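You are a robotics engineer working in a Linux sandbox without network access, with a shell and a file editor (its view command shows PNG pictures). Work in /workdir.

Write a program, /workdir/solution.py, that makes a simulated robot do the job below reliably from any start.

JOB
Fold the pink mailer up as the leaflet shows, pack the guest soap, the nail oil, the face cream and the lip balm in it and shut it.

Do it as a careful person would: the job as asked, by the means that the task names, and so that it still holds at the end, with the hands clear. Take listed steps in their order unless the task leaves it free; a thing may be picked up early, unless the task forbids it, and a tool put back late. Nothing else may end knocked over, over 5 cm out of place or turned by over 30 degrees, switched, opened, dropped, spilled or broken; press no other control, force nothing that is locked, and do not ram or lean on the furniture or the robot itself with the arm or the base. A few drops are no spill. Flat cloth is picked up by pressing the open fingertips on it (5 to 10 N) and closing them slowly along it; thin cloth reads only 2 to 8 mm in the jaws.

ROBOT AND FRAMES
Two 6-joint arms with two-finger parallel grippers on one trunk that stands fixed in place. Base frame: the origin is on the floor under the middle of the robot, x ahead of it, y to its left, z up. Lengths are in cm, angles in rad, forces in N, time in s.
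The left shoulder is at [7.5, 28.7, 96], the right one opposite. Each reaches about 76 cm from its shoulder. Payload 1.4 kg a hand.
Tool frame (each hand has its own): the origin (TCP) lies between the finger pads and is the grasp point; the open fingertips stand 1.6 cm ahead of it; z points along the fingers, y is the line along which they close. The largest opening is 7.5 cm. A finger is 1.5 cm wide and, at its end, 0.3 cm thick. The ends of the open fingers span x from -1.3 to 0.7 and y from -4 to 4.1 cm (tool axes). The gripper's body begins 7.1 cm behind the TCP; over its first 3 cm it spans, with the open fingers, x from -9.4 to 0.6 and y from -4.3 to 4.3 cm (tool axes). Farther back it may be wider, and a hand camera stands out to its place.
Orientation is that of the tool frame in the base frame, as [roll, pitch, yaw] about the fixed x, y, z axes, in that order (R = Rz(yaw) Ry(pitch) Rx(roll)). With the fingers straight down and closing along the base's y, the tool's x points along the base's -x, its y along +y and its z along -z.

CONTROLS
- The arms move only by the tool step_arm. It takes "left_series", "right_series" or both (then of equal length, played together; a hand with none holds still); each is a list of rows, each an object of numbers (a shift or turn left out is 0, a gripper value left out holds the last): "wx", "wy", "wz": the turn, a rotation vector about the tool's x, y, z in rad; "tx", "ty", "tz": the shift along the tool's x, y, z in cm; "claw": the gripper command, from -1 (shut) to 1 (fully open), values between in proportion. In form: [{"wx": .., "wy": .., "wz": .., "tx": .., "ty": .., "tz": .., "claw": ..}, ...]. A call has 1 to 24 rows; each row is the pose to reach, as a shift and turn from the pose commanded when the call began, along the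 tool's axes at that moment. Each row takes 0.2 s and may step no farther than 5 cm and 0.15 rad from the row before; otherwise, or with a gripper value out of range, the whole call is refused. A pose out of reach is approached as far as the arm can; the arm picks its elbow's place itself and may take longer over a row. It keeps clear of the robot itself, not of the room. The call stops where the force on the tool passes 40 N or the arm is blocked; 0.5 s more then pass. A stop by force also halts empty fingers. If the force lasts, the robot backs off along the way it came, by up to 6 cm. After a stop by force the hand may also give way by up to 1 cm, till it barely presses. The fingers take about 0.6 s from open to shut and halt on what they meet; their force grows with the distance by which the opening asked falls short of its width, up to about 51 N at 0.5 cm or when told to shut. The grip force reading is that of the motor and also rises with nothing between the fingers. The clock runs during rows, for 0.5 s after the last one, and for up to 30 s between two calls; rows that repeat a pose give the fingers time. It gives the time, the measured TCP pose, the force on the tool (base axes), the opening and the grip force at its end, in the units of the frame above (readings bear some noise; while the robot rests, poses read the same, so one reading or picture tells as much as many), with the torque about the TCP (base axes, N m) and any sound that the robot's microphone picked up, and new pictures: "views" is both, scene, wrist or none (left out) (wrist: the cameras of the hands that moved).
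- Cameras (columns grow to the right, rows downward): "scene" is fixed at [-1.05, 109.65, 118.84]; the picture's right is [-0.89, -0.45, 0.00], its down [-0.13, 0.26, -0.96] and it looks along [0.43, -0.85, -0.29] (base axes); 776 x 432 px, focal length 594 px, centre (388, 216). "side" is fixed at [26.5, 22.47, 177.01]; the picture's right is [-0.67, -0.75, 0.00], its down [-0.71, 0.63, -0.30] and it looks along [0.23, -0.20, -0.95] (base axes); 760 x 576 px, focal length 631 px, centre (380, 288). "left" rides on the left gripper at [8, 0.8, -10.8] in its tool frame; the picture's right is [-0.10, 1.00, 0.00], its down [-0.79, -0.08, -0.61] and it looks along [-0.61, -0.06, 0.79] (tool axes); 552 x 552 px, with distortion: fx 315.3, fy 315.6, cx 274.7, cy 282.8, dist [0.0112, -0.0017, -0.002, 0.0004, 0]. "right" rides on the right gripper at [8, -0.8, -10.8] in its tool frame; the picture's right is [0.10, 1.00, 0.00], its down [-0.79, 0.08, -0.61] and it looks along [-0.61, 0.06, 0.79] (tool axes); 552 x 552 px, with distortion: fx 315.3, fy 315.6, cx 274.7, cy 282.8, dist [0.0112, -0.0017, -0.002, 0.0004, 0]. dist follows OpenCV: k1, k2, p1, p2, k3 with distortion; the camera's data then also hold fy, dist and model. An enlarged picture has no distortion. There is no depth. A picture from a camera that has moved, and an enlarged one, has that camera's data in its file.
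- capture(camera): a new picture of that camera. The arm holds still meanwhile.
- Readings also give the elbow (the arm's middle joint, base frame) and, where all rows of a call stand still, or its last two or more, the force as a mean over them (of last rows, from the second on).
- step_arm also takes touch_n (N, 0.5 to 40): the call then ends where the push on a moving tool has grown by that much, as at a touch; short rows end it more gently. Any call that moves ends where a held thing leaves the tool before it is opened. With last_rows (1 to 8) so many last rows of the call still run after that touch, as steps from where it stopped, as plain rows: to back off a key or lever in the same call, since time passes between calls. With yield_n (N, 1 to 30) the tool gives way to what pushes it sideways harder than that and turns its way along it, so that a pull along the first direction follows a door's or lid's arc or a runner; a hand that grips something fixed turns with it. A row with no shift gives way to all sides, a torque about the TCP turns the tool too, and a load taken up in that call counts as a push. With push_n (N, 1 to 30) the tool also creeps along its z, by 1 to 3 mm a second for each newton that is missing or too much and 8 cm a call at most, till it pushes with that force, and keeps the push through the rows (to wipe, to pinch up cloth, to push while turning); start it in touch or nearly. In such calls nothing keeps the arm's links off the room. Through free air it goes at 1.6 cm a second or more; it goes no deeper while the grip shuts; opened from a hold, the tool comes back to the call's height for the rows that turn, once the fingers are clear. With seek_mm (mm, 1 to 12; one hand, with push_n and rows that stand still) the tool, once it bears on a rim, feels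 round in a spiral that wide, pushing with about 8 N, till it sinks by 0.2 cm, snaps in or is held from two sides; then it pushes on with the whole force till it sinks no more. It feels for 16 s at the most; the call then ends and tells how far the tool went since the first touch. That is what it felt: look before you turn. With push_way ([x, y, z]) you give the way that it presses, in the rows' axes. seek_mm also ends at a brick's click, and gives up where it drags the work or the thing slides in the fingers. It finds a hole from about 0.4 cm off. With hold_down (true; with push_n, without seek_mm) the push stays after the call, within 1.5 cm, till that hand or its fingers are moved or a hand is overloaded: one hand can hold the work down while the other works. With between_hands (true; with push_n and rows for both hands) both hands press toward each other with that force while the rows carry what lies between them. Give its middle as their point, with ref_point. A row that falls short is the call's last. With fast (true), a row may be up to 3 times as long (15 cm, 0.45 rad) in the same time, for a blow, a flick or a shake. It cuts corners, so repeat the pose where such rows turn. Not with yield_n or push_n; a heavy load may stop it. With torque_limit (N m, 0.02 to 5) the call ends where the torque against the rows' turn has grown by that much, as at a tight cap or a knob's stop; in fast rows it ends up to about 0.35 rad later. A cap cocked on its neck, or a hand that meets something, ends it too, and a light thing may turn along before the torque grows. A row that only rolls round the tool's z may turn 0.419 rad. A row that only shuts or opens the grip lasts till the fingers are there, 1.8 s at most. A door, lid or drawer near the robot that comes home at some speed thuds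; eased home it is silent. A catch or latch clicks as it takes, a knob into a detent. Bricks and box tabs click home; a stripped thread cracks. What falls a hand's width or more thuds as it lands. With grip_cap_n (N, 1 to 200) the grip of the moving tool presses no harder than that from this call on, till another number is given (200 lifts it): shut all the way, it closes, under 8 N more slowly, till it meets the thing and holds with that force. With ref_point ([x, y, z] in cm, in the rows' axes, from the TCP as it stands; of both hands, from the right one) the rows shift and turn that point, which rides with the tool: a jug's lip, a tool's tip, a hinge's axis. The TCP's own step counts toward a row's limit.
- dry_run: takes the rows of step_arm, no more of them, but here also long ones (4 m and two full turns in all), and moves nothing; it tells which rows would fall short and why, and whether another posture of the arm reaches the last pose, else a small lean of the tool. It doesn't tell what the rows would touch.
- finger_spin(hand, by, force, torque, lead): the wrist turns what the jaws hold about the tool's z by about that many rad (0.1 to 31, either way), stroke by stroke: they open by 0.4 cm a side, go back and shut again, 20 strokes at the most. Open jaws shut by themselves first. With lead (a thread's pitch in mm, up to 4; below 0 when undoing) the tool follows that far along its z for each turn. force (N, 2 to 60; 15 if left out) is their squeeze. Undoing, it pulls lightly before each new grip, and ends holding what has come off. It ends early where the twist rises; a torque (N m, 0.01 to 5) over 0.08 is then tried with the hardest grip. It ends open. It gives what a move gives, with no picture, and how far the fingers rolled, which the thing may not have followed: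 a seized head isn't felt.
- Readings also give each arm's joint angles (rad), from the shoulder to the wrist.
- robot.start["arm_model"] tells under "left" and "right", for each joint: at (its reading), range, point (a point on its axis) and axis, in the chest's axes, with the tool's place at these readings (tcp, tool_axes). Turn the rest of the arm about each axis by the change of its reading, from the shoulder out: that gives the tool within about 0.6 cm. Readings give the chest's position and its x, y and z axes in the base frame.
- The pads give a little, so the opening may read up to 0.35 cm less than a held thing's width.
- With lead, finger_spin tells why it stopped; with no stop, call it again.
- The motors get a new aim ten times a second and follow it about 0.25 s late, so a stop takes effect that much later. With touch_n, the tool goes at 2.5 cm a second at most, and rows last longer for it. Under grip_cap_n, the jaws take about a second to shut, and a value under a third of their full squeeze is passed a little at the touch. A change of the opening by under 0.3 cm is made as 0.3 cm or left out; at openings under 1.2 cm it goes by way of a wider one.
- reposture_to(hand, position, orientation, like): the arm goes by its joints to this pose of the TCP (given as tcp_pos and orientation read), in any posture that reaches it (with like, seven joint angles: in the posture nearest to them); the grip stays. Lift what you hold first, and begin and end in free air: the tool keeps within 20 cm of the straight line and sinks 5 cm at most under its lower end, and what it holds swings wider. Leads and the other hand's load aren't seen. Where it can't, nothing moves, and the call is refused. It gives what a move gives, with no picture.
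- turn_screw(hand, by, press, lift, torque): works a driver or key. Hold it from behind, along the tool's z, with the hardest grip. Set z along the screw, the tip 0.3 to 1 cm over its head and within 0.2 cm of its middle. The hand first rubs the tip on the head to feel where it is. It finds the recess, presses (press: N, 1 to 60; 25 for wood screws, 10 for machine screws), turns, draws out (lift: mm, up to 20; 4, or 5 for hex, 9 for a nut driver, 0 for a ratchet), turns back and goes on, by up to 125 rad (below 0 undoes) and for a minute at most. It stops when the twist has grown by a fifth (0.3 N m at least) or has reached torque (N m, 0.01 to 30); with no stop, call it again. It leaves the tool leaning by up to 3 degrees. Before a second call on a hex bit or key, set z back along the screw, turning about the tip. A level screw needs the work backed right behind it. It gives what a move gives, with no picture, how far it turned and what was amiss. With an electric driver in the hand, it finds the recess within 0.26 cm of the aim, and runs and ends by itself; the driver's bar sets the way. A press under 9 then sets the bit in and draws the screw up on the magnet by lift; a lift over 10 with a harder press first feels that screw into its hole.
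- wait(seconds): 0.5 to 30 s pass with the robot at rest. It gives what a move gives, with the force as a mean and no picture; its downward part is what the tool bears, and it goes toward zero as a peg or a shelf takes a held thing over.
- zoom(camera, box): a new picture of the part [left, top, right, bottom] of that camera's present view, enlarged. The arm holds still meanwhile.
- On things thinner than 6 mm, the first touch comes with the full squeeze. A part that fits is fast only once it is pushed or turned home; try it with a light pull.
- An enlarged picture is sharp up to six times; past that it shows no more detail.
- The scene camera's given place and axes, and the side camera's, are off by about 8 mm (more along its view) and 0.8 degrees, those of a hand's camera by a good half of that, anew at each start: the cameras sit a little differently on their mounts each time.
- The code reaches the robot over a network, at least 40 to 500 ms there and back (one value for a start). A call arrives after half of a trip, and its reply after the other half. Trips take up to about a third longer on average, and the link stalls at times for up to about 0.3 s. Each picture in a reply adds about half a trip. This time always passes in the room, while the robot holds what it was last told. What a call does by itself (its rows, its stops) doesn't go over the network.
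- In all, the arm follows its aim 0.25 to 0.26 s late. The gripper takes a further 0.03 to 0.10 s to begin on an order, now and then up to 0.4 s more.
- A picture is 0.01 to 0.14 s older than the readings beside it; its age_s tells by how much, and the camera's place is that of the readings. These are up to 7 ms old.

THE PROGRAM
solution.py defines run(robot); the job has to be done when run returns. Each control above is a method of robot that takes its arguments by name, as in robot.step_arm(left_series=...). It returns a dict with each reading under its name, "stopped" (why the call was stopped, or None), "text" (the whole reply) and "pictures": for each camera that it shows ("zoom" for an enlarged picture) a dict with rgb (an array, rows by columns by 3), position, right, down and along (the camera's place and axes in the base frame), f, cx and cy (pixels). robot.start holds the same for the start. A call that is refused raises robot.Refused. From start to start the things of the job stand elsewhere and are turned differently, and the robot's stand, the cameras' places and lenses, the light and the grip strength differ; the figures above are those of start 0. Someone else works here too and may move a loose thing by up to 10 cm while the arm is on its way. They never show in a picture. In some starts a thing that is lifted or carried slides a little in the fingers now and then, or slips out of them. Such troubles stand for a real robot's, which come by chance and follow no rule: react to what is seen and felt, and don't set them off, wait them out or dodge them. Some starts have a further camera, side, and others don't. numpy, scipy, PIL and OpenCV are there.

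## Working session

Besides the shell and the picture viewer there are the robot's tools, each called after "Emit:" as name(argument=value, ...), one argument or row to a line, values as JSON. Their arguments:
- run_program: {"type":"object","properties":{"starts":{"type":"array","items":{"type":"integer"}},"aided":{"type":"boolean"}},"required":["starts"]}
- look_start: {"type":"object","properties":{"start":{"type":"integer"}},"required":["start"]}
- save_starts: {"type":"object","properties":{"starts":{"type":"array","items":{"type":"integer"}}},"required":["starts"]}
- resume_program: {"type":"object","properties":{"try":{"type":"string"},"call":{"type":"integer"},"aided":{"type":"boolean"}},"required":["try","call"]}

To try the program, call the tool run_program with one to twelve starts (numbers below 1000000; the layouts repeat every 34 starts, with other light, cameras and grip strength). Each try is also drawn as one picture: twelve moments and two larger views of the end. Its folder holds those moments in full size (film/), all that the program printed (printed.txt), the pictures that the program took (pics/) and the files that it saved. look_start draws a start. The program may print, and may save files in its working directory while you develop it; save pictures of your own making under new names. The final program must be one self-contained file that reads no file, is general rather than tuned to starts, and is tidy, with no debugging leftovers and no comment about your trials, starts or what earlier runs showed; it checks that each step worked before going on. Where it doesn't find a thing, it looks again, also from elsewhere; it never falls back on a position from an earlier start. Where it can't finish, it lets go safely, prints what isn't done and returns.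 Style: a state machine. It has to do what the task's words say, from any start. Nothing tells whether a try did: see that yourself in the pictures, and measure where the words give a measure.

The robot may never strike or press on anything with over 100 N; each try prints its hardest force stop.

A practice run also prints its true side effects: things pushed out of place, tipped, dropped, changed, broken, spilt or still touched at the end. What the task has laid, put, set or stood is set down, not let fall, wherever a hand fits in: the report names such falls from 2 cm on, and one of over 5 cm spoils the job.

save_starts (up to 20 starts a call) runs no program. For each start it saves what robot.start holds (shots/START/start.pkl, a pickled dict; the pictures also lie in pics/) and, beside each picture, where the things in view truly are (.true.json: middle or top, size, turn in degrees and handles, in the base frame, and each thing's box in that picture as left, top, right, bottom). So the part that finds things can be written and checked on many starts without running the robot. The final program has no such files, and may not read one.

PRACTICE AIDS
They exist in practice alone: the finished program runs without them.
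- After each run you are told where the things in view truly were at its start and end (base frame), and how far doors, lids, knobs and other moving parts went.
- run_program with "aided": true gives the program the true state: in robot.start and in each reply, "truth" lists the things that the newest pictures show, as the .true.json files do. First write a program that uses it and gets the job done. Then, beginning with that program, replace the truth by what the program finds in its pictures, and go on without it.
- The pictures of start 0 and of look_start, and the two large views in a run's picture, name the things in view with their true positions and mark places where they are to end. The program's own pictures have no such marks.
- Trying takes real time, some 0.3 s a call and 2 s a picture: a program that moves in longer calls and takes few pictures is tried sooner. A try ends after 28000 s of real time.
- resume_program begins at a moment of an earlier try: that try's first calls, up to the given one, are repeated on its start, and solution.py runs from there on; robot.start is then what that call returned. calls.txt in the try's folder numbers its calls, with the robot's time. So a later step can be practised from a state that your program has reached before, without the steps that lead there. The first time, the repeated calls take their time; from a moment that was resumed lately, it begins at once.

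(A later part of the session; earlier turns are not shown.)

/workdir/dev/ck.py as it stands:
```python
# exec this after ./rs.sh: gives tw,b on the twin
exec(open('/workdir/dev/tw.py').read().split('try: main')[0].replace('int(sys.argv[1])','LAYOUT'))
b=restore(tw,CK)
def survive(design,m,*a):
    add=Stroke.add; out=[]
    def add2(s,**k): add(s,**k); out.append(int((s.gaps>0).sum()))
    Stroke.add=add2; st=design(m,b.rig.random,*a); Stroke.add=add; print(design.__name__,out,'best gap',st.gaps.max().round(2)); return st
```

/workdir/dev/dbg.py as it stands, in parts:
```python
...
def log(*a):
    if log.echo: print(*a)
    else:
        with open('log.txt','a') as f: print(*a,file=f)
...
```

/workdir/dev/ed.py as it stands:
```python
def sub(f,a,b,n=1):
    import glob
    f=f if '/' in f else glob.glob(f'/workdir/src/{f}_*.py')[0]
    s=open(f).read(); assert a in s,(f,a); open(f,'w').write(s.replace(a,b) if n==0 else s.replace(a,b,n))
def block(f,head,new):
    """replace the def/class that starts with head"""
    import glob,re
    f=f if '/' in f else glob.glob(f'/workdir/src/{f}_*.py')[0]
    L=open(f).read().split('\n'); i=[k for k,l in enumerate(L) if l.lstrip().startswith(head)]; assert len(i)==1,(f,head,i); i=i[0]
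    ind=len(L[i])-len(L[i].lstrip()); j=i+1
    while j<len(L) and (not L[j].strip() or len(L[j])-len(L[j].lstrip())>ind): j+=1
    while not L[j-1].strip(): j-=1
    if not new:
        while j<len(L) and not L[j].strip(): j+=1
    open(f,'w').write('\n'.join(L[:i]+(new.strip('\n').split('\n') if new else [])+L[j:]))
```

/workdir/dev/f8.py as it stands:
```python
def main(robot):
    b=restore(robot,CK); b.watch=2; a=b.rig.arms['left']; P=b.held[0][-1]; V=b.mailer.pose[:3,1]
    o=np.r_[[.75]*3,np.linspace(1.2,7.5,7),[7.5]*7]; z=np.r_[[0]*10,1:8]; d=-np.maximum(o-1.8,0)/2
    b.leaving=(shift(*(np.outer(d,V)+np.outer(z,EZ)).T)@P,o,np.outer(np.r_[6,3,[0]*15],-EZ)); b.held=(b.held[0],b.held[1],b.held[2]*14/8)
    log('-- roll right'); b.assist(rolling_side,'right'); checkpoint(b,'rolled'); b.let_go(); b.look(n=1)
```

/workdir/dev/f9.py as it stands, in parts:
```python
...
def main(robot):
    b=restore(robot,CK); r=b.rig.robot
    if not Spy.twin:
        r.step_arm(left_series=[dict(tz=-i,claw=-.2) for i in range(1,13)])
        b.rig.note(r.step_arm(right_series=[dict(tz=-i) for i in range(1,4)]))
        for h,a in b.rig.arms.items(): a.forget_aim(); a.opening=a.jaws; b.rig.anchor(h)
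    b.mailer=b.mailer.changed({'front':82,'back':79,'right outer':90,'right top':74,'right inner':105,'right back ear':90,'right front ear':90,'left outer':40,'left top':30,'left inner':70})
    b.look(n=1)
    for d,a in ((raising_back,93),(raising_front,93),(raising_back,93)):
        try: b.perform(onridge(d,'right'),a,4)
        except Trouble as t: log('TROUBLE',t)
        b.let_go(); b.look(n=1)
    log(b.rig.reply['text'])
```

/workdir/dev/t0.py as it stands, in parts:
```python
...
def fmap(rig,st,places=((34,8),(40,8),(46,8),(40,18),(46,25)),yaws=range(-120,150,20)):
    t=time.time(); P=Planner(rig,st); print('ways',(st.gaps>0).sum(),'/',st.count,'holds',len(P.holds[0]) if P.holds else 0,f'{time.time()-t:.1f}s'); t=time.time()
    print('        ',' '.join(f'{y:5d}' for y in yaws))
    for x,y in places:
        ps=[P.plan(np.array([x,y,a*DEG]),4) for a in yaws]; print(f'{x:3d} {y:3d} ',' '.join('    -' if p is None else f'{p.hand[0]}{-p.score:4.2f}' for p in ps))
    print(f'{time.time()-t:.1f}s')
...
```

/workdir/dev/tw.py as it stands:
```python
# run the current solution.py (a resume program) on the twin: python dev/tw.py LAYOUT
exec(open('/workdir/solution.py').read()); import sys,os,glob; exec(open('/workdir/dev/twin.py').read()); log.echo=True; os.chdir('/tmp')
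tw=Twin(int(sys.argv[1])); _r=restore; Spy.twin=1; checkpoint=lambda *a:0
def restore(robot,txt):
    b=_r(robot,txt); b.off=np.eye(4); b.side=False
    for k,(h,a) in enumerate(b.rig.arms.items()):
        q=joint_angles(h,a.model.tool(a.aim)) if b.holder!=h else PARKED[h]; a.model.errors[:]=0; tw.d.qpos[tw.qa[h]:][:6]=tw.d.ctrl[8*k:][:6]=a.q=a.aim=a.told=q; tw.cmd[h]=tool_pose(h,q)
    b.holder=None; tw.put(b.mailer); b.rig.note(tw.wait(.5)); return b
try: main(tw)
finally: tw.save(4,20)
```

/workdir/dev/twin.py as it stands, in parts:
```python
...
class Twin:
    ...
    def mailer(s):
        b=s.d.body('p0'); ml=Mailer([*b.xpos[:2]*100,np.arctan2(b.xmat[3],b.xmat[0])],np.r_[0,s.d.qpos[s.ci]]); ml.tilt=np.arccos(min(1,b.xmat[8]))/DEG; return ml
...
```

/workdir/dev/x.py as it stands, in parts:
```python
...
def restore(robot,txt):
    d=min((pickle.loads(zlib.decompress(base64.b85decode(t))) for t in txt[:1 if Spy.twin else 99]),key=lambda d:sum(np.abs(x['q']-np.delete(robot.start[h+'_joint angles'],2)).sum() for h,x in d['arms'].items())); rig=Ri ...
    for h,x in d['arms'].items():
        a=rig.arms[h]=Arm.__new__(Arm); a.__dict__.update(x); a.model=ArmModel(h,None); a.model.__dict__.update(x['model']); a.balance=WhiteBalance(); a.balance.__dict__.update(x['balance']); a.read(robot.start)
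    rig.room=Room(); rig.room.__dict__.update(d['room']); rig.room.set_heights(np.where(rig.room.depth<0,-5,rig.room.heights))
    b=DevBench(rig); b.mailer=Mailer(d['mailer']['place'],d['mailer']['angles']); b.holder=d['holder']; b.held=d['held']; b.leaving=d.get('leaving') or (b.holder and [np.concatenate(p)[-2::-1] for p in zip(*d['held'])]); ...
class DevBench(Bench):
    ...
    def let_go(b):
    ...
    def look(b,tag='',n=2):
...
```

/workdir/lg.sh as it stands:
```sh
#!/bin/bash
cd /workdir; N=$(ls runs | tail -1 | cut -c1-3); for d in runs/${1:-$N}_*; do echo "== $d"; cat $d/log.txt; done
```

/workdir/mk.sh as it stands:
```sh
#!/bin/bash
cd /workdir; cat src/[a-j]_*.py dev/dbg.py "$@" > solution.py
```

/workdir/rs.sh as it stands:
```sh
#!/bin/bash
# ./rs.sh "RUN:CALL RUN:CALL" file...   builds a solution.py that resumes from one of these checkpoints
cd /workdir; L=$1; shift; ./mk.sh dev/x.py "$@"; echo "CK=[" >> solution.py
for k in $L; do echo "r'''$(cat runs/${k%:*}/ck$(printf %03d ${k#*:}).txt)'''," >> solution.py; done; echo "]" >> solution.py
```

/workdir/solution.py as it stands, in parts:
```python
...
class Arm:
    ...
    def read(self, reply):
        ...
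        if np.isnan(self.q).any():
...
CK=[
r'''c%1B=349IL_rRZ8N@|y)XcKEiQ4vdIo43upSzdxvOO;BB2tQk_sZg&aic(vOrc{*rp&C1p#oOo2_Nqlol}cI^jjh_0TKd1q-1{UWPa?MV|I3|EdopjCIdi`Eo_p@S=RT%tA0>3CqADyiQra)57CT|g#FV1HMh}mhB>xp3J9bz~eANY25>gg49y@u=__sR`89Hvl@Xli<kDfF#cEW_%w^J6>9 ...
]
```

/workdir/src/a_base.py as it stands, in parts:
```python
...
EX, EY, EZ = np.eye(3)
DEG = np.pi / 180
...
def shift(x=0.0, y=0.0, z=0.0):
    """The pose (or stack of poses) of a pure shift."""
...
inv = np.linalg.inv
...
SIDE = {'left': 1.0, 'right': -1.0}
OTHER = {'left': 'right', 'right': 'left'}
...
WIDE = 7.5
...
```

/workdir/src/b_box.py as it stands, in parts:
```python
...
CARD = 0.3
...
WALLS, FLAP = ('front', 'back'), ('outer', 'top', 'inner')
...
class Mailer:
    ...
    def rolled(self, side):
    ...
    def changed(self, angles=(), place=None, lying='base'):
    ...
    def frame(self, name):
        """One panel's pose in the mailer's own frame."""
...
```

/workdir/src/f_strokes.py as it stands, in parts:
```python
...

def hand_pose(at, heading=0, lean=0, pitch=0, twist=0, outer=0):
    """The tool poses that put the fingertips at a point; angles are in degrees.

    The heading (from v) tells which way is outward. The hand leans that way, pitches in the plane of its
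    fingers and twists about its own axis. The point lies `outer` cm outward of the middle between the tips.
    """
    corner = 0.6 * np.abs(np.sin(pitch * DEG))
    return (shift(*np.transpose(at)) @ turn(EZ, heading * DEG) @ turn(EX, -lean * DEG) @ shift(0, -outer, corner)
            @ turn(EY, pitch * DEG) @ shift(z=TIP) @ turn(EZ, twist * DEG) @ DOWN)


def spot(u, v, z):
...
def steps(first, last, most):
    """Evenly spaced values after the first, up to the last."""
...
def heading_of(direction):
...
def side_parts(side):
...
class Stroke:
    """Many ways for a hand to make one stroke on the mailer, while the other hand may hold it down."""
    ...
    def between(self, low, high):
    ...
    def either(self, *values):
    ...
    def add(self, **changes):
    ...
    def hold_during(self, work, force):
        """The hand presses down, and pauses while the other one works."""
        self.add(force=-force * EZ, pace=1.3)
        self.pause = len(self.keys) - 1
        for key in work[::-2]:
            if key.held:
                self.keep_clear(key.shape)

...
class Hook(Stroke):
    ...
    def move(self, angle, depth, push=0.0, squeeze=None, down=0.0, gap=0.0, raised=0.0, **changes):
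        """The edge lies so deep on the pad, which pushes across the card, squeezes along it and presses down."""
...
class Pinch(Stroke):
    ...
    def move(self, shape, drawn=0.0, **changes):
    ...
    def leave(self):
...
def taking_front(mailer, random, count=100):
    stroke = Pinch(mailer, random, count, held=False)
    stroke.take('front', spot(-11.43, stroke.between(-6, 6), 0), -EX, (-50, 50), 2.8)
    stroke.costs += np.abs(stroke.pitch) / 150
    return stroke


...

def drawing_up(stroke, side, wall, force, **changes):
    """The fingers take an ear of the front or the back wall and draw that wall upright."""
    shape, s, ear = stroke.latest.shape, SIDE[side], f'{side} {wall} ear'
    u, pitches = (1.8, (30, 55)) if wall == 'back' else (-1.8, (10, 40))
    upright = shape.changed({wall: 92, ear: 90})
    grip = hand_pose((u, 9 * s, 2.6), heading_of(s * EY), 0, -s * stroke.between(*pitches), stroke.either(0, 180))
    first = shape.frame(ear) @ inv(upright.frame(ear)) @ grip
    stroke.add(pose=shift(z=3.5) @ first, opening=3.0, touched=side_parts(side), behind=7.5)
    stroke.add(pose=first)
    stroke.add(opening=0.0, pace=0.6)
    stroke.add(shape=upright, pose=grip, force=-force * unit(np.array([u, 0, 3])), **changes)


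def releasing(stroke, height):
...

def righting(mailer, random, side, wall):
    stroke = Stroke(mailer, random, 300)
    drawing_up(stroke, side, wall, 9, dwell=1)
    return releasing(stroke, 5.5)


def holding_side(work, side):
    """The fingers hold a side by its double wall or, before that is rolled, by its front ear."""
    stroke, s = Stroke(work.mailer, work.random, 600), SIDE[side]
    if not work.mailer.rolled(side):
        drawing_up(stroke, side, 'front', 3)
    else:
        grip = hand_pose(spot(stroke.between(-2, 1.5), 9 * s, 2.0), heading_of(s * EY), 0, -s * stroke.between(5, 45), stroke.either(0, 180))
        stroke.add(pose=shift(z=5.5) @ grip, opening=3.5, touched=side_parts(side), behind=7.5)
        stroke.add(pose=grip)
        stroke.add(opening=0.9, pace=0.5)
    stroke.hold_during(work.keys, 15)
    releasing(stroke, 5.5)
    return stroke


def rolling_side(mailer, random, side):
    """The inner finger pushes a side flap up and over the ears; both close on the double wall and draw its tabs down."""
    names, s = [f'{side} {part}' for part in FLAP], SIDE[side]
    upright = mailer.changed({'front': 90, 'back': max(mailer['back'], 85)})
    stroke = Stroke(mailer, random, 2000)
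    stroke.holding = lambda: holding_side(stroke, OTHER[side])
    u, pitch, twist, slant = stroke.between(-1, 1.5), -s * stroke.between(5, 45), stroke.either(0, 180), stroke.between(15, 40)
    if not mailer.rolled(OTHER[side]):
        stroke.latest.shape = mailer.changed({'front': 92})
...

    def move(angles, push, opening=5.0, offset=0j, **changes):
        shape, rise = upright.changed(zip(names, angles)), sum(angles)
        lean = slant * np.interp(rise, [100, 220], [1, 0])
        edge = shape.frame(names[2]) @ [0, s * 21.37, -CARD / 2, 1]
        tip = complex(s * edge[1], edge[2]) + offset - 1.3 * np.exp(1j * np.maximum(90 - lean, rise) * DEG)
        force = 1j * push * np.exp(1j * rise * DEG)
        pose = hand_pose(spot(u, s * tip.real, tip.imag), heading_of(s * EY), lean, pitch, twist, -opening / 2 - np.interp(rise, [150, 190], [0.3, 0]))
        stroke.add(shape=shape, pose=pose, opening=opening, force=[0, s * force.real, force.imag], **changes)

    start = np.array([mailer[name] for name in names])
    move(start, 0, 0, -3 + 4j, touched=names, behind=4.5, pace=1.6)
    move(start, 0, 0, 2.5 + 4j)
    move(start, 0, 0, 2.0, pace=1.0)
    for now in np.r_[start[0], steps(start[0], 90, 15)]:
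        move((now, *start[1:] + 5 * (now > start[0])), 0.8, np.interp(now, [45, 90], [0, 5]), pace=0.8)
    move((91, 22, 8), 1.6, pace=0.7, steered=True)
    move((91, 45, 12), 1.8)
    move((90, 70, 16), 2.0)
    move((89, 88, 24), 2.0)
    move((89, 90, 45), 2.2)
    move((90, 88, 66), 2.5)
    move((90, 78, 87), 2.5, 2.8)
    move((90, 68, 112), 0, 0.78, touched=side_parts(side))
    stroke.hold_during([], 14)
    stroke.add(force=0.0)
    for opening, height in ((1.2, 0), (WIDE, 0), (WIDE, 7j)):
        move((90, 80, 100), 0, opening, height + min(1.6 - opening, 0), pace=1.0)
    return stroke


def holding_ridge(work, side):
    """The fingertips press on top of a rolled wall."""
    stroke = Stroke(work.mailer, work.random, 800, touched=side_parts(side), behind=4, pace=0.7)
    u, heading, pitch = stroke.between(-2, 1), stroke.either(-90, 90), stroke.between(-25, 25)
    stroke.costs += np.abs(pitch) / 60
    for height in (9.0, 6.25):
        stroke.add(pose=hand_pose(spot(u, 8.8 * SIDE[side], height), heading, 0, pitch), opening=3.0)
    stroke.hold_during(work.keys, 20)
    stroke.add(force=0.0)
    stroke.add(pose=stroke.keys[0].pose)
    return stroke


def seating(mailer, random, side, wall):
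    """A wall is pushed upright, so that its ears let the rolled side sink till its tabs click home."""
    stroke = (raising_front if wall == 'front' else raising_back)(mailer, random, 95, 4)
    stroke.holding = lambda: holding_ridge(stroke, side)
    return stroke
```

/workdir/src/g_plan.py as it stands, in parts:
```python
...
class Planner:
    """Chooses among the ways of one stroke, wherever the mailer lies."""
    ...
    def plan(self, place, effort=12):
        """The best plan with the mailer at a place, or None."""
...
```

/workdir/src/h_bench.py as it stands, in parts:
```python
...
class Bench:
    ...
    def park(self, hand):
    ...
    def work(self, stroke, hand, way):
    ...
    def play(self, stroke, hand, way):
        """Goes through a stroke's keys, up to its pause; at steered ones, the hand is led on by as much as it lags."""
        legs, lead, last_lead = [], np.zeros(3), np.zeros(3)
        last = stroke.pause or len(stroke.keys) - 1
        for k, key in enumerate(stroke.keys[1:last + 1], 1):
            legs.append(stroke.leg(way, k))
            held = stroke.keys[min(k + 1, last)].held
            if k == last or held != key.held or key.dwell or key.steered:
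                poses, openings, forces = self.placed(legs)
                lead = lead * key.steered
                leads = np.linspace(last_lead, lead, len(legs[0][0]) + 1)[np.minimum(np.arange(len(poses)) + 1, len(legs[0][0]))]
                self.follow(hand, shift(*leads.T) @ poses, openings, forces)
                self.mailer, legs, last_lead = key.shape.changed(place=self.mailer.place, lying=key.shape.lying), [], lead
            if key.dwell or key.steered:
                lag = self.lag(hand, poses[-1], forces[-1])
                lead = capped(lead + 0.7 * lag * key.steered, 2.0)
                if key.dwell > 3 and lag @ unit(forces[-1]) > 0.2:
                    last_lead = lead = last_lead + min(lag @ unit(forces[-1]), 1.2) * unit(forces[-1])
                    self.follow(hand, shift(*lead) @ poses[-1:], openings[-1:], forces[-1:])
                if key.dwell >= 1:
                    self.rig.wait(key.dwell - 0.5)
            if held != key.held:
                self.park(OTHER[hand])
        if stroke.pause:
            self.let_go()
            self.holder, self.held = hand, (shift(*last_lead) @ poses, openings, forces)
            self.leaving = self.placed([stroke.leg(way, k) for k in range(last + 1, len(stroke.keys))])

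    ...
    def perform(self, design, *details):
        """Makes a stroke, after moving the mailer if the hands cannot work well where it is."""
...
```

Emit:
resume_program(
  try="045_start18",
  call=336,
  aided=true,
)

```text
start 18: the program ran to its end; ended at 748 s after 20 calls; force stops 0; side effects: gift right inner is still touched; gift left side is still touched; picture: runs/046_start18/film.png
truly, at the start (base frame, cm): pink mailer middle [33.6, 25.7, 74.1], turned -81.0 degrees; guest soap middle [31.3, -7.9, 75.6], turned 0.0 degrees; pink mailer inside top [34.0, 25.8, 74.3], turned -81.0 degrees; nail oil middle [39.7, -17.9, 75.8], turned 0.0 degrees; face cream middle [40.0, -7.9, 75.9], turned 0.0 degrees; lip balm middle [31.0, -17.9, 75.4], turned 0.0 degrees; pink mailer right outer wall middle [35.5, 13.6, 74.1], turned to -0.0 degrees (shut 90.0, open 0.0); pink mailer right wall top middle [36.1, 10.4, 74.1], turned to 0.0 degrees (shut 90.0, open 0.0); pink mailer right back ear middle [43.7, 15.7, 74.1], turned to 0.0 degrees (shut 90.0, open 0.0); pink mailer right front ear middle [27.1, 13.0, 74.1], turned to -0.0 degrees (shut 90.0, open 0.0); pink mailer back wall middle [42.1, 27.1, 74.1], turned to -0.0 degrees (shut 90.0, open 0.0); pink mailer front wall middle [25.2, 24.4, 74.1], turned to 0.0 degrees (shut 90.0, open 0.0); gift goods board middle [35.5, -12.9, 74.3], turned 0.0 degrees; pink mailer right inner wall middle [36.6, 7.3, 74.1], turned to 0.0 degrees (shut 90.0, open 0.0); pink mailer right lid wing middle [52.1, 18.2, 74.1], turned to 0.0 degrees (shut 90.0, open 0.0); pink mailer lid middle [50.3, 28.4, 74.1], turned to -0.0 degrees (shut 90.0, open 0.0)
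truly, at the end (base frame, cm): pink mailer middle [46.6, 13.4, 74.7], turned -100.0 degrees; guest soap middle [31.3, -7.9, 75.6], turned 0.0 degrees; pink mailer inside top [47.0, 13.4, 74.9], turned -100.0 degrees; nail oil middle [39.7, -17.9, 75.8], turned 0.0 degrees; face cream middle [40.0, -7.9, 75.9], turned 0.0 degrees; lip balm middle [31.0, -17.9, 75.4], turned 0.0 degrees; pink mailer left inner wall middle [47.9, 21.1, 81.5], turned to 69.7 degrees (shut 90.0, open 0.0); pink mailer left front ear middle [44.6, 22.9, 78.4], turned to 85.5 degrees (shut 90.0, open 0.0); pink mailer left outer wall middle [48.3, 23.4, 78.2], turned to 70.6 degrees (shut 90.0, open 0.0); pink mailer left wall top middle [48.4, 24.0, 81.3], turned to 36.9 degrees (shut 90.0, open 0.0); pink mailer left back ear middle [51.6, 21.7, 78.4], turned to 85.6 degrees (shut 90.0, open 0.0); pink mailer right inner wall middle [44.9, 3.5, 82.6], turned to 1.9 degrees (shut 90.0, open 0.0); pink mailer front wall middle [40.6, 14.3, 77.6], turned to 82.4 degrees (shut 90.0, open 0.0); pink mailer right wall top middle [44.6, 2.1, 79.8], turned to 48.3 degrees (shut 90.0, open 0.0); pink mailer right front ear middle [41.5, 4.8, 77.2], turned to 85.4 degrees (shut 90.0, open 0.0); pink mailer back wall middle [52.5, 12.2, 77.6], turned to 82.5 degrees (shut 90.0, open 0.0)
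truly, parts that move: pink mailer right outer wall turns from 90 (shut) to 0 (open) degrees: -0 at the start, -0 to 90.4 on the way, 90.3 at the end; pink mailer right wall top turns from 90 (shut) to 0 (open) degrees: 0 at the start, 0 to 79.8 on the way, 48.3 at the end; pink mailer right back ear turns from 90 (shut) to 0 (open) degrees: 0 at the start, 0 to 90.5 on the way, 89.8 at the end; pink mailer right front ear turns from 90 (shut) to 0 (open) degrees: -0 at the start, -0 to 90 on the way, 85.4 at the end; pink mailer back wall turns from 90 (shut) to 0 (open) degrees: -0 at the start, -0 to 89.6 on the way, 82.5 at the end; pink mailer front wall turns from 90 (shut) to 0 (open) degrees: 0 at the start, 0 to 92.1 on the way, 82.4 at the end; pink mailer right inner wall turns from 90 (shut) to 0 (open) degrees: 0 at the start, 0 to 13.6 on the way, 1.9 at the end; pink mailer right lid wing turns from 90 (shut) to 0 (open) degrees: 0 at the start, 0 to 0 on the way, -0 at the end
  self.rig.play(paths)
    ~~~~~~~~~~~~~^^^^^^^
  File "solution.py", line 865, in play
    orders = self.step(orders)
  File "solution.py", line 886, in step
    raise Trouble(f'a move was cut short: {self.reply["stopped"] or "out of reach"}')
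<run_path>.Trouble: a move was cut short: out of reach
```

```bash
cd /workdir && ./lg.sh | grep -v 'track\|  fit' | cut -c1-190
```

```text
== runs/046_start18
-- roll right
      6 r (46.90 14.57 -8.6) lfe=90 lbe=90 lo=90 lt=64 li=116 rfe=90 rbe=90 ro=90 rt=17 ri=13 err [ 0.1 -0.1  0.1] F [-0.4  1.  -0.7] jaw 5.01
      9 r (46.90 14.57 -8.6) lfe=90 lbe=90 lo=90 lt=64 li=116 rfe=90 ro=90 rt=43 ri=14 err [ 0.2 -0.   0.1] F [-0.5  0.7 -1.3] jaw 5.04
      12 r (46.90 14.57 -8.6) lfe=90 lbe=90 lo=90 lt=64 li=116 rfe=90 rbe=90 ro=90 rt=67 ri=13 err [ 0.4 -0.   0.2] F [-0.7 -0.1 -2. ] jaw 5.04
      15 r (46.90 14.57 -8.6) lfe=90 lbe=90 lo=90 lt=64 li=116 rfe=90 rbe=90 ro=90 rt=76 ri=12 err [0.6 0.2 1.5] F [ 1.   0.9 -5.6] jaw 5.04
      18 r (46.90 14.57 -8.6) lfe=90 lbe=90 lo=90 lt=64 li=116 rfe=90 rbe=90 ro=90 rt=80 ri=12 err [0.8 1.  3.4] F [  2.8   1.3 -10.3] jaw 5.04
   [call 20 ] left hand out of reach, approached as far as the arm can: row 14 (row 14: the arm would meet the other arm; short by 0.6 cm and 0.0 rad)
Traceback (most recent call last):
  File "solution.py", line 1587, in work
    self.play(stroke, hand, way)
    ~~~~~~~~~^^^^^^^^^^^^^^^^^^^
  File "solution.py", line 1614, in play
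    lag = self.lag(hand, poses[-1], forces[-1])
  File "solution.py", line 1632, in lag
    raise Trouble(f'the {hand} hand has lost the card')
<run_path>.Trouble: the right hand has lost the card

During handling of the above exception, another exception occurred:

Traceback (most recent call last):
  File "solution.py", line 1858, in run
    try: main(robot)
         ~~~~^^^^^^^
  File "solution.py", line 1864, in main
    log('-- roll right'); b.assist(rolling_side,'right'); checkpoint(b,'rolled'); b.let_go(); b.look(n=1)
                          ~~~~~~~~^^^^^^^^^^^^^^^^^^^^^^
  File "solution.py", line 1598, in assist
    self.work(stroke, hand, way)
    ~~~~~~~~~^^^^^^^^^^^^^^^^^^^
  File "solution.py", line 1590, in work
    self.let_go()
    ~~~~~~~~~~~^^
  File "solution.py", line 1833, in let_go
    w=getattr(b,'watch',1); b.watch=0; Bench.let_go(b); b.watch=w
                                       ~~~~~~~~~~~~^^^
  File "solution.py", line 1564, in let_go
    self.follow(hand, *self.leaving)
    ~~~~~~~~~~~^^^^^^^^^^^^^^^^^^^^^
  File "solution.py", line 1828, in follow
    Bench.follow(b,hand,poses,openings,forces)
    ~~~~~~~~~~~~^^^^^^^^^^^^^^^^^^^^^^^^^^^^^^
  File "solution.py", line 1536, in follow
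    self.rig.play(paths)
    ~~~~~~~~~~~~~^^^^^^^
  File "solution.py", line 865, in play
    orders = self.step(orders)
  File "solution.py", line 886, in step
    raise Trouble(f'a move was cut short: {self.reply["stopped"] or "out of reach"}')
<run_path>.Trouble: a move was cut short: out of reach
```

```bash
cd /workdir && cat > /tmp/e.py <<'EOF'
exec(open('/workdir/dev/ed.py').read())
sub('f','def move(angles, push, opening=5.0, offset=0j, **changes):','def move(angles, push, opening=7.0, offset=0j, **changes):')
sub('f','np.interp(now, [45, 90], [0, 5])','np.interp(now, [45, 90], [0, 5])')
sub('f','move((89, 90, 45), 2.2)','move((89, 90, 45), 2.2, 6.0)')
sub('f','move((90, 88, 66), 2.5)','move((90, 88, 66), 2.5, 4.5)')
sub('/workdir/dev/f8.py','b.watch=2; ','')
EOF
python /tmp/e.py; ./rs.sh "045_start18:52" dev/f8.py
```

```text
(no output)
```

Emit:
resume_program(
  try="045_start18",
  call=336,
  aided=true,
)

```text
start 18: the program ran to its end; ended at 754 s after 23 calls; force stops 0; side effects: none; picture: runs/047_start18/film.png
truly, at the start (base frame, cm): pink mailer middle [33.6, 25.7, 74.1], turned -81.0 degrees; guest soap middle [31.3, -7.9, 75.6], turned 0.0 degrees; pink mailer inside top [34.0, 25.8, 74.3], turned -81.0 degrees; nail oil middle [39.7, -17.9, 75.8], turned 0.0 degrees; face cream middle [40.0, -7.9, 75.9], turned 0.0 degrees; lip balm middle [31.0, -17.9, 75.4], turned 0.0 degrees; pink mailer right outer wall middle [35.5, 13.6, 74.1], turned to -0.0 degrees (shut 90.0, open 0.0); pink mailer right wall top middle [36.1, 10.4, 74.1], turned to 0.0 degrees (shut 90.0, open 0.0); pink mailer right back ear middle [43.7, 15.7, 74.1], turned to 0.0 degrees (shut 90.0, open 0.0); pink mailer right front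 ear middle [27.1, 13.0, 74.1], turned to -0.0 degrees (shut 90.0, open 0.0); pink mailer back wall middle [42.1, 27.1, 74.1], turned to -0.0 degrees (shut 90.0, open 0.0); pink mailer front wall middle [25.2, 24.4, 74.1], turned to 0.0 degrees (shut 90.0, open 0.0); gift goods board middle [35.5, -12.9, 74.3], turned 0.0 degrees; pink mailer right inner wall middle [36.6, 7.3, 74.1], turned to 0.0 degrees (shut 90.0, open 0.0); pink mailer right lid wing middle [52.1, 18.2, 74.1], turned to 0.0 degrees (shut 90.0, open 0.0); pink mailer lid middle [50.3, 28.4, 74.1], turned to -0.0 degrees (shut 90.0, open 0.0)
truly, at the end (base frame, cm): pink mailer middle [47.1, 14.7, 74.1], turned -99.0 degrees; guest soap middle [31.3, -7.9, 75.6], turned 0.0 degrees; pink mailer inside top [47.5, 14.6, 74.3], turned -99.0 degrees; nail oil middle [39.7, -17.9, 75.8], turned 0.0 degrees; face cream middle [40.0, -7.9, 75.9], turned 0.0 degrees; lip balm middle [31.0, -17.9, 75.4], turned 0.0 degrees; pink mailer right inner wall middle [45.8, 6.2, 77.3], turned to 103.3 degrees (shut 90.0, open 0.0); pink mailer right front ear middle [42.4, 6.3, 77.0], turned to 89.5 degrees (shut 90.0, open 0.0); pink mailer right outer wall middle [45.7, 5.5, 77.1], turned to 89.7 degrees (shut 90.0, open 0.0); pink mailer right wall top middle [45.7, 5.8, 80.0], turned to 75.7 degrees (shut 90.0, open 0.0); pink mailer left inner wall middle [48.8, 24.9, 80.4], turned to 69.4 degrees (shut 90.0, open 0.0); pink mailer left front ear middle [45.3, 24.3, 77.0], turned to 85.4 degrees (shut 90.0, open 0.0); pink mailer front wall middle [41.4, 15.6, 77.0], turned to 87.1 degrees (shut 90.0, open 0.0); pink mailer left lid wing middle [54.4, 23.9, 85.5], turned to 13.4 degrees (shut 90.0, open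 0.0); pink mailer left wall top middle [49.2, 27.5, 79.0], turned to 37.0 degrees (shut 90.0, open 0.0); pink mailer left back ear middle [51.9, 23.3, 77.0], turned to 84.4 degrees (shut 90.0, open 0.0)
truly, parts that move: pink mailer right outer wall turns from 90 (shut) to 0 (open) degrees: -0 at the start, -0 to 90.4 on the way, 89.7 at the end; pink mailer right wall top turns from 90 (shut) to 0 (open) degrees: 0 at the start, 0 to 98.2 on the way, 75.7 at the end; pink mailer right back ear turns from 90 (shut) to 0 (open) degrees: 0 at the start, 0 to 90 on the way, 89.5 at the end; pink mailer right front ear turns from 90 (shut) to 0 (open) degrees: -0 at the start, -0 to 90 on the way, 89.5 at the end; pink mailer back wall turns from 90 (shut) to 0 (open) degrees: -0 at the start, -0 to -0 on the way, -0 at the end; pink mailer front wall turns from 90 (shut) to 0 (open) degrees: 0 at the start, 0 to 90.6 on the way, 87.1 at the end; pink mailer right inner wall turns from 90 (shut) to 0 (open) degrees: 0 at the start, 0 to 104.8 on the way, 103.3 at the end; pink mailer right lid wing turns from 90 (shut) to 0 (open) degrees: 0 at the start, 0 to 0 on the way, -0 at the end
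  self.rig.play(paths)
    ~~~~~~~~~~~~~^^^^^^^
  File "solution.py", line 865, in play
    orders = self.step(orders)
  File "solution.py", line 886, in step
    raise Trouble(f'a move was cut short: {self.reply["stopped"] or "out of reach"}')
<run_path>.Trouble: a move was cut short: out of reach
```

```bash
cd /workdir && ./lg.sh | grep -v 'track\|  fit\|^    [ ~^]*$\|^  File' | cut -c1-190
```

```text
== runs/047_start18
-- roll right
      5 r (46.90 14.57 -8.6) lfe=90 lo=90 lt=64 li=116 rfe=90 rbe=90 ro=90 rt=18 ri=13 err [0.1 0.1 0.2] F [-0.4  0.9 -0.7] jaw 7.02
      7 r (46.90 14.57 -8.6) lfe=90 lo=90 lt=64 li=116 rfe=90 rbe=90 ro=90 rt=43 ri=14 err [0.3 0.3 0.2] F [-0.4  0.4 -1.3] jaw 7.02
      9 r (46.90 14.57 -8.6) lfe=90 lo=90 lt=64 li=116 rfe=90 rbe=90 ro=90 rt=69 ri=13 err [0.4 0.4 0.2] F [-0.5 -0.3 -1.9] jaw 7.02
      11 r (46.90 14.57 -8.6) lfe=90 lbe=90 lo=90 lt=64 li=116 rfe=89 rbe=89 ro=84 rt=92 ri=16 err [0.5 0.1 0.5] F [-0.3 -0.4 -2.8] jaw 7.02
      13 r (46.90 14.57 -8.6) lfe=90 lbe=90 lo=90 lt=64 li=115 rfe=89 rbe=89 ro=85 rt=77 ri=51 err [0.6 0.  0.7] F [ 0.1 -0.8 -3.3] jaw 5.98
      15 r (46.90 14.57 -8.6) lfe=90 lbe=90 lo=90 lt=65 li=115 rfe=89 rbe=89 ro=89 rt=98 ri=61 err [ 0.7 -0.5  0.1] F [-1.2 -1.7 -0.6] jaw 4.51
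      17 r (46.80 14.50 -8.7) lfe=90 lbe=90 lo=90 lt=65 li=115 rfe=89 rbe=89 ro=89 rt=98 ri=62 err [ 0.6 -0.4 -0.1] F [-0.8 -1.9 -0.3] jaw 2.76
      19 r (46.80 14.50 -8.7) lfe=90 lbe=90 lo=90 lt=65 li=115 rfe=90 rbe=90 ro=90 rt=76 ri=92 err [ 0.6 -0.1  0.5] F [-0.   0.6 -1. ] jaw 1.7
      21 r (46.80 14.50 -9.3) lfe=90 lbe=90 lo=90 lt=65 li=115 rfe=90 rbe=90 ro=90 rt=76 ri=105 err [-0.  -0.6 -0.6] F [ -0.7   0.1 -12.7] jaw 0.87
CHECKPOINT 22 rolled
   [call 23 ] right hand out of reach, approached as far as the arm can: row 12 (row 12: the arm would meet the other arm; short by 0.3 cm and 0.0 rad)
Traceback (most recent call last):
<run_path>.Trouble: a move was cut short: out of reach
```

```bash
cd /workdir
cat > /tmp/e.py <<'EOF'
exec(open('/workdir/dev/ed.py').read())
block('f','def holding_ridge','')
block('f','def seating','')
block('f','def holding_side','''
def holding_front(work):
    """The fingers hold the front wall upright and press it on the table."""
    stroke = taking_front(work.mailer, work.random, 1500)
    stroke.move(work.mailer.changed({'front': 92}), force=2 * EX)
    stroke.hold_during(work.keys, 15)
    stroke.add(force=0.0)
    return stroke.leave()
''')
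sub('f','self.add(force=-force * EZ, pace=1.3)','self.add(force=self.latest.force * [1, 1, 0] - force * EZ, pace=1.3)')
sub('f','stroke.between(-6, 6), 0), -EX','stroke.between(-7, 7), 0), -EX')
block('f','def rolling_side','''
class Roll(Stroke):
    """A hand works on a side flap. Points and forces are complex numbers: outward is real, upward imaginary."""

    def aim(self, side, pitches):
        self.sign, self.names = SIDE[side], [f'{side} {part}' for part in FLAP]
        self.start = np.array([self.mailer[name] for name in self.names])
        self.u, self.pitch, self.twist = self.between(-1, 1.5), -self.sign * self.between(*pitches), self.either(0, 180)
        self.latest.shape = self.mailer.changed({'front': 90})
        self.holding = lambda: holding_front(self)

    def shaped(self, angles):
        return self.mailer.changed({'front': 90, 'back': max(self.mailer['back'], 85), **dict(zip(self.names, angles))})

    def point(self, angles, v):
        """The place of a point on the flap's outer face."""
        at = self.shaped(angles).frame(self.names[2 * (v > 15.5)]) @ [0, self.sign * v, -CARD / 2, 1]
        return complex(self.sign * at[1], at[2])

    def move(self, angles, tip, lean=0.0, opening=0.0, force=0j, finger=-1, **changes):
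        """Puts the tip of the inner (-1) or the outer (1) finger at a point."""
        pose = hand_pose(spot(self.u, self.sign * tip.real, tip.imag), heading_of(self.sign * EY), lean, self.pitch, self.twist, finger * opening / 2)
        self.add(shape=self.shaped(angles), pose=pose, opening=opening, force=[0, self.sign * force.real, force.imag], **changes)

    def push(self, angles, force, opening, slant=0.0, offset=0j, **changes):
        """The inner finger pushes on the flap near its edge."""
        rise = sum(angles)
        lean = slant * np.interp(rise, [100, 220], [1, 0])
        tip = self.point(angles, 21.37) + offset - np.exp(1j * np.maximum(90 - lean, rise) * DEG) * (1.3 + 1j * np.interp(rise, [150, 190], [0.3, 0]))
        self.move(angles, tip, lean, opening, 1j * force * np.exp(1j * rise * DEG), **changes)


def rolling_side(mailer, random, side):
    """A side flap is pushed up and over the ears, and the fingers close on the double wall and hold it."""
    stroke = Roll(mailer, random, 2000)
    stroke.aim(side, (5, 45))
    start, slant = stroke.start, stroke.between(15, 40)
    if sum(start[1:]) < CURLED:
        if not mailer.rolled(OTHER[side]):
            releasing(drawing_up(stroke, side, 4), 4.5)
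        stroke.push(start, 0, 0, slant, -3 + 4j, touched=stroke.names, behind=4.5, pace=1.6)
        stroke.push(start, 0, 0, slant, 2.5 + 4j)
        stroke.push(start, 0, 0, slant, 2.0, pace=1.0)
        for now in np.r_[start[0], steps(start[0], 90, 15)]:
            stroke.push((now, *start[1:] + 5 * (now > start[0])), 0.8, np.interp(now, [45, 90], [0, 5]), slant, pace=0.8)
        for angles, force in (((91, 22, 8), 1.6), ((91, 45, 12), 1.8), ((90, 70, 16), 2.0), ((89, 88, 24), 2.0)):
            if sum(angles) > 90 + sum(start[1:]):
                stroke.push(angles, force, 7.0, slant, pace=0.7, steered=True)
    else:
        stroke.move(start, stroke.point(start, 13.3) + 3 + 7j, slant, WIDE, finger=1, touched=stroke.names, behind=5)
        for now, offset, force in ((start[0], 3, 0), (start[0], 1, 0), (75, 0.3, -1.2), (90, 0, -2.2)):
            stroke.move((now, *start[1:]), stroke.point((now, *start[1:]), 13.3) + offset, slant, WIDE, force, 1, pace=0.8)
        stroke.move((90, 52, 70), stroke.point((90, 52, 70), 20), 8, 4.6, -2 + 0j, pace=0.7)
    stroke.push((89, 85, 50), 2.2, 6.0, steered=True)
    stroke.push((90, 88, 66), 2.5, 4.5)
    stroke.push((90, 78, 87), 2.5, 2.8)
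    stroke.push((90, 68, 112), 0, 0.78, touched=side_parts(side))
    stroke.hold_during([], 14)
    stroke.add(force=0.0)
    for opening, tip in ((1.6, 9.8 + 1.9j), (7.0, 9.9 + 1.9j), (7.0, 9.9 + 5j), (7.0, 12 + 10j)):
        stroke.move((90, 80, 100), tip, 0, opening, finger=1, pace=1.0)
    return stroke


def pressing_ridge(mailer, random, side):
    """The flat of the shut fingers presses the top of a side down, after drawing the side up if it has sprung open."""
    stroke = Roll(mailer, random, 2000, touched=side_parts(side), pace=0.8)
    stroke.aim(side, (-20, 50))
    start, lean = stroke.start, np.arccos(stroke.between(0.42, 0.62) / np.cos(stroke.pitch * DEG)) / DEG
    stroke.costs += np.maximum(55 - lean, 0) / 20
    first = 7.3 + 5.8j if mailer.rolled(side) else stroke.point(start, 17.2)
    path = [(start, first + 3.5j, 0j), (start, first + 0.6j, 0j)]
    if not mailer.rolled(side):
        path += [((now, *start[1:]), stroke.point((now, *start[1:]), 17.2) + 0.25j, force)
                 for now, force in ((start[0], -0.5 - 0.7j), (72, -1.3 - 1.5j), (90, -2 - 3j))]
    for angles, tip, force in [*path, ((90, 90, start[2]), 7.2 + 5.7j, -1.5 - 20j), *path[::-1]]:
        stroke.move(angles, tip, lean, force=force, dwell=2.5 * (abs(force) > 10))
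    return stroke
''')
block('f','def drawing_up','''
def drawing_up(stroke, side, force):
    """The fingers take an ear of the back wall and draw that wall upright."""
    shape, s, ear = stroke.latest.shape, SIDE[side], f'{side} back ear'
    upright = shape.changed({'back': 92, ear: 90})
    grip = hand_pose((1.8, 9 * s, 2.6), heading_of(s * EY), 0, -s * stroke.between(30, 55), stroke.either(0, 180))
    first = shape.frame(ear) @ inv(upright.frame(ear)) @ grip
    stroke.add(pose=shift(z=3.5) @ first, opening=3.0, touched=side_parts(side), behind=7.5)
    stroke.add(pose=first)
    stroke.add(opening=0.0, pace=0.6)
    stroke.add(shape=upright, pose=grip, force=-force * np.array([0.5, 0, 0.86]), dwell=1)
    return stroke
''')
block('f','def righting','''
def righting(mailer, random, side):
    return releasing(drawing_up(Stroke(mailer, random, 300), side, 9), 5.5)
''')
sub('f','''def hand_pose(''','''CURLED = 60  # degrees at the top and inner creases from which on a side flap is taken by its outer wall


def hand_pose(''')
sub('h','''        if stroke.pause:
            self.let_go()
''','''        if stroke.pause:
            if self.holder is not None:
                self.park(self.holder)
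''')
EOF
python /tmp/e.py; cat > dev/f8.py <<'EOF'
def main(robot):
    b=restore(robot,CK); b.park('left'); b.let_go(); b.look(n=1)
    for s in ((pressing_ridge,'left'),(rolling_side,'left'),(pressing_ridge,'left'),(pressing_ridge,'right')):
        log('--',s[0].__name__,s[1:]); b.perform(*s); b.let_go(); b.look(n=1)
EOF
./rs.sh "047_start18:22" dev/f8.py; cat > /tmp/r.py <<'EOF'
LAYOUT=18; exec(open('/workdir/dev/ck.py').read())
m=b.mailer.changed({'left outer':52,'left top':37,'left inner':70,'back':88})
def fmap(st,places=((36,6),(42,8),(46,14),(40,22)),yaws=range(-60,70,20)):
    P=Planner(b.rig,st); t=time.time()
    print('        ',' '.join(f'{y:5d}' for y in yaws))
    for x,y in places:
        ps=[P.plan(np.array([x,y,a*DEG]),4) for a in yaws]; print(f'{x:3d} {y:3d} ',' '.join('    -' if p is None else f'{p.hand[0]}{-p.score:4.2f}' for p in ps))
    print(f'{time.time()-t:.0f}s')
fmap(survive(pressing_ridge,m,'left')); fmap(survive(rolling_side,m,'left')); fmap(survive(pressing_ridge,m,'right'))
EOF
sed -n '/^def fmap/,/s.)$/p' /tmp/r.py >> dev/ck.py; timeout 500 python /tmp/r.py 2>&1 | tail -30
```

```text
pressing_ridge [1987, 1978, 1952, 1598, 1327, 1063, 1063, 1063, 1063, 1063, 1063] best gap 3.2
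           -60   -40   -20     0    20    40    60
 36   6  l0.18 l0.01 l0.01 l0.19     -     -     -
 42   8  l0.82 l0.02 l0.01 l0.01 l0.82 l2.19     -
 46  14  l1.87 l0.32 l0.12 l0.12 l0.18     -     -
 40  22  l1.47 l0.34 l0.18 l0.16 l0.29     -     -
2s
rolling_side [1981, 1420, 1393, 1393, 223, 53, 34, 30, 30, 30, 30, 30, 30, 30, 30, 30] best gap 0.1
           -60   -40   -20     0    20    40    60
 36   6  l2.02 l1.66 l1.54 l1.91     -     -     -
 42   8  l1.54 l1.48 l1.48 l1.55 l1.90     -     -
 46  14      - l1.48 l1.48 l1.48 l1.60     -     -
 40  22  l1.63 l1.48 l1.49 l1.55 l1.77     -     -
2s
pressing_ridge [1497, 1263, 1089, 1089, 1089] best gap 3.16
           -60   -40   -20     0    20    40    60
 36   6      -     - r0.44 r0.03 r0.02 r0.02 r0.03
 42   8  r0.50 r0.06 r0.07 r0.02 r0.02 r0.02 r0.14
 46  14  r0.32 r0.32 r0.09 r0.02 r0.02 r0.02 r1.44
 40  22  r0.81 r0.32 r0.06 r0.06 r0.02 r0.02 r0.42
2s
```

```bash
cd /workdir && python - <<'EOF'
exec(open('/workdir/dev/ed.py').read())
sub('f',"finger=1, touched=stroke.names, behind=5)","finger=1, touched=side_parts(side), behind=5)")
EOF
./rs.sh "047_start18:22" dev/f8.py; cat > /tmp/r.py <<'EOF'
LAYOUT=18; exec(open('/workdir/dev/ck.py').read())
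m=b.mailer.changed({'left outer':52,'left top':37,'left inner':70,'back':88})
fmap(survive(rolling_side,m,'left'))
m=b.mailer.changed({'left outer':28,'left top':0,'left inner':0,'right outer':28,'right top':0,'right inner':0,'back':72,'front':74})
fmap(survive(rolling_side,m,'left')); fmap(survive(rolling_side,m,'right'))
EOF
timeout 500 python /tmp/r.py 2>&1 | tail -30
```

```text
rolling_side [1973, 1501, 1462, 1462, 1447, 916, 439, 319, 318, 318, 318, 318, 318, 318, 318, 318] best gap 0.54
           -60   -40   -20     0    20    40    60
rolling_side [1942, 1103, 1087, 258, 258, 258, 258, 258, 258, 258, 247, 246, 245, 245, 243, 243, 228, 204, 195, 144, 74, 47, 47, 47, 47, 47, 47, 47, 47, 47] best gap 0.57
           -60   -40   -20     0    20    40    60
rolling_side [1939, 1510, 1510, 680, 680, 680, 669, 669, 669, 669, 642, 641, 639, 639, 638, 638, 606, 549, 536, 444, 298, 236, 234, 234, 234, 234, 234, 234, 234, 234] best gap 0.73
           -60   -40   -20     0    20    40    60
```

```bash
cd /workdir && cat >> dev/ck.py <<'EOF'
    for x,y in places:
        ps=[P.plan(np.array([x,y,a*DEG]),4) for a in yaws]; print(f'{x:3d} {y:3d} ',' '.join('    -' if p is None else f'{p.hand[0]}{-p.score:4.2f}' for p in ps))
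EOF
timeout 500 python /tmp/r.py 2>&1 | grep -v ^rolling | tail -30
```

```text
           -60   -40   -20     0    20    40    60
 36   6  l1.30 l1.12 l1.05 l1.96     -     -     -
 42   8  l1.06 l1.02 l1.05 l1.05 l1.10 l1.75     -
 46  14  l1.40 l1.02 l1.02 l1.02 l1.02     -     -
 40  22  l1.06 l1.02 l1.01 l1.01 l1.30     -     -
           -60   -40   -20     0    20    40    60
 36   6  l2.96 l2.32 l1.12 l1.66     -     -     -
 42   8      - l0.89 l0.90 l0.93 l1.39     -     -
 46  14      - l1.44 l0.79 l0.79 l0.79     -     -
 40  22      - l1.31 l0.81 l1.85     -     -     -
           -60   -40   -20     0    20    40    60
 36   6      -     -     -     -     - r2.76 r3.67
 42   8      -     -     -     - r0.79 r1.05     -
 46  14      -     -     - r1.03 r0.96     -     -
 40  22      -     -     - r2.02     -     -     -
```

Emit:
resume_program(
  try="047_start18",
  call=358,
  aided=true,
)

```text
start 18: the program ran to its end; ended at 907 s after 82 calls; force stops 0; side effects: none; picture: runs/048_start18/film.png
truly, at the start (base frame, cm): pink mailer middle [33.6, 25.7, 74.1], turned -81.0 degrees; guest soap middle [31.3, -7.9, 75.6], turned 0.0 degrees; pink mailer inside top [34.0, 25.8, 74.3], turned -81.0 degrees; nail oil middle [39.7, -17.9, 75.8], turned 0.0 degrees; face cream middle [40.0, -7.9, 75.9], turned 0.0 degrees; lip balm middle [31.0, -17.9, 75.4], turned 0.0 degrees; pink mailer right outer wall middle [35.5, 13.6, 74.1], turned to -0.0 degrees (shut 90.0, open 0.0); pink mailer right wall top middle [36.1, 10.4, 74.1], turned to 0.0 degrees (shut 90.0, open 0.0); pink mailer right back ear middle [43.7, 15.7, 74.1], turned to 0.0 degrees (shut 90.0, open 0.0); pink mailer right front ear middle [27.1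, 13.0, 74.1], turned to -0.0 degrees (shut 90.0, open 0.0); pink mailer back wall middle [42.1, 27.1, 74.1], turned to -0.0 degrees (shut 90.0, open 0.0); pink mailer front wall middle [25.2, 24.4, 74.1], turned to 0.0 degrees (shut 90.0, open 0.0); gift goods board middle [35.5, -12.9, 74.3], turned 0.0 degrees; pink mailer right inner wall middle [36.6, 7.3, 74.1], turned to 0.0 degrees (shut 90.0, open 0.0); pink mailer right lid wing middle [52.1, 18.2, 74.1], turned to 0.0 degrees (shut 90.0, open 0.0); pink mailer lid middle [50.3, 28.4, 74.1], turned to -0.0 degrees (shut 90.0, open 0.0)
truly, at the end (base frame, cm): pink mailer middle [49.8, 10.8, 74.1], turned -101.0 degrees; guest soap middle [31.3, -7.9, 75.6], turned 0.0 degrees; pink mailer inside top [50.1, 10.7, 74.3], turned -101.0 degrees; nail oil middle [39.7, -17.9, 75.8], turned 0.0 degrees; face cream middle [40.0, -7.9, 75.9], turned 0.0 degrees; lip balm middle [31.0, -17.9, 75.4], turned 0.0 degrees; pink mailer right wall top middle [48.1, 1.9, 79.9], turned to 93.4 degrees (shut 90.0, open 0.0); pink mailer right lid wing middle [53.6, -0.5, 85.5], turned to 0.0 degrees (shut 90.0, open 0.0); pink mailer right inner wall middle [48.1, 2.3, 77.1], turned to 85.8 degrees (shut 90.0, open 0.0); pink mailer right outer wall middle [48.0, 1.6, 77.1], turned to 89.5 degrees (shut 90.0, open 0.0); pink mailer right front ear middle [44.9, 2.5, 77.0], turned to 89.5 degrees (shut 90.0, open 0.0); pink mailer right back ear middle [51.2, 1.3, 77.0], turned to 89.5 degrees (shut 90.0, open 0.0); pink mailer lid middle [55.5, 9.7, 85.4], turned to -0.1 degrees (shut 90.0, open 0.0); pink mailer front wall middle [44.2, 11.8, 77.0], turned to 89.1 degrees (shut 90.0, open 0.0); pink mailer back wall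 middle [55.3, 9.7, 77.1], turned to 89.2 degrees (shut 90.0, open 0.0); pink mailer left inner wall middle [51.7, 21.1, 80.3], turned to 70.7 degrees (shut 90.0, open 0.0)
truly, parts that move: pink mailer right outer wall turns from 90 (shut) to 0 (open) degrees: -0 at the start, -0 to 90.4 on the way, 89.5 at the end; pink mailer right wall top turns from 90 (shut) to 0 (open) degrees: 0 at the start, 0 to 98.2 on the way, 93.4 at the end; pink mailer right back ear turns from 90 (shut) to 0 (open) degrees: 0 at the start, 0 to 90 on the way, 89.5 at the end; pink mailer right front ear turns from 90 (shut) to 0 (open) degrees: -0 at the start, -0 to 90 on the way, 89.5 at the end; pink mailer back wall turns from 90 (shut) to 0 (open) degrees: -0 at the start, -0 to 90.3 on the way, 89.2 at the end; pink mailer front wall turns from 90 (shut) to 0 (open) degrees: 0 at the start, 0 to 90.6 on the way, 89.1 at the end; pink mailer right inner wall turns from 90 (shut) to 0 (open) degrees: 0 at the start, 0 to 104.8 on the way, 85.8 at the end; pink mailer right lid wing turns from 90 (shut) to 0 (open) degrees: 0 at the start, 0 to 0 on the way, 0 at the end
```

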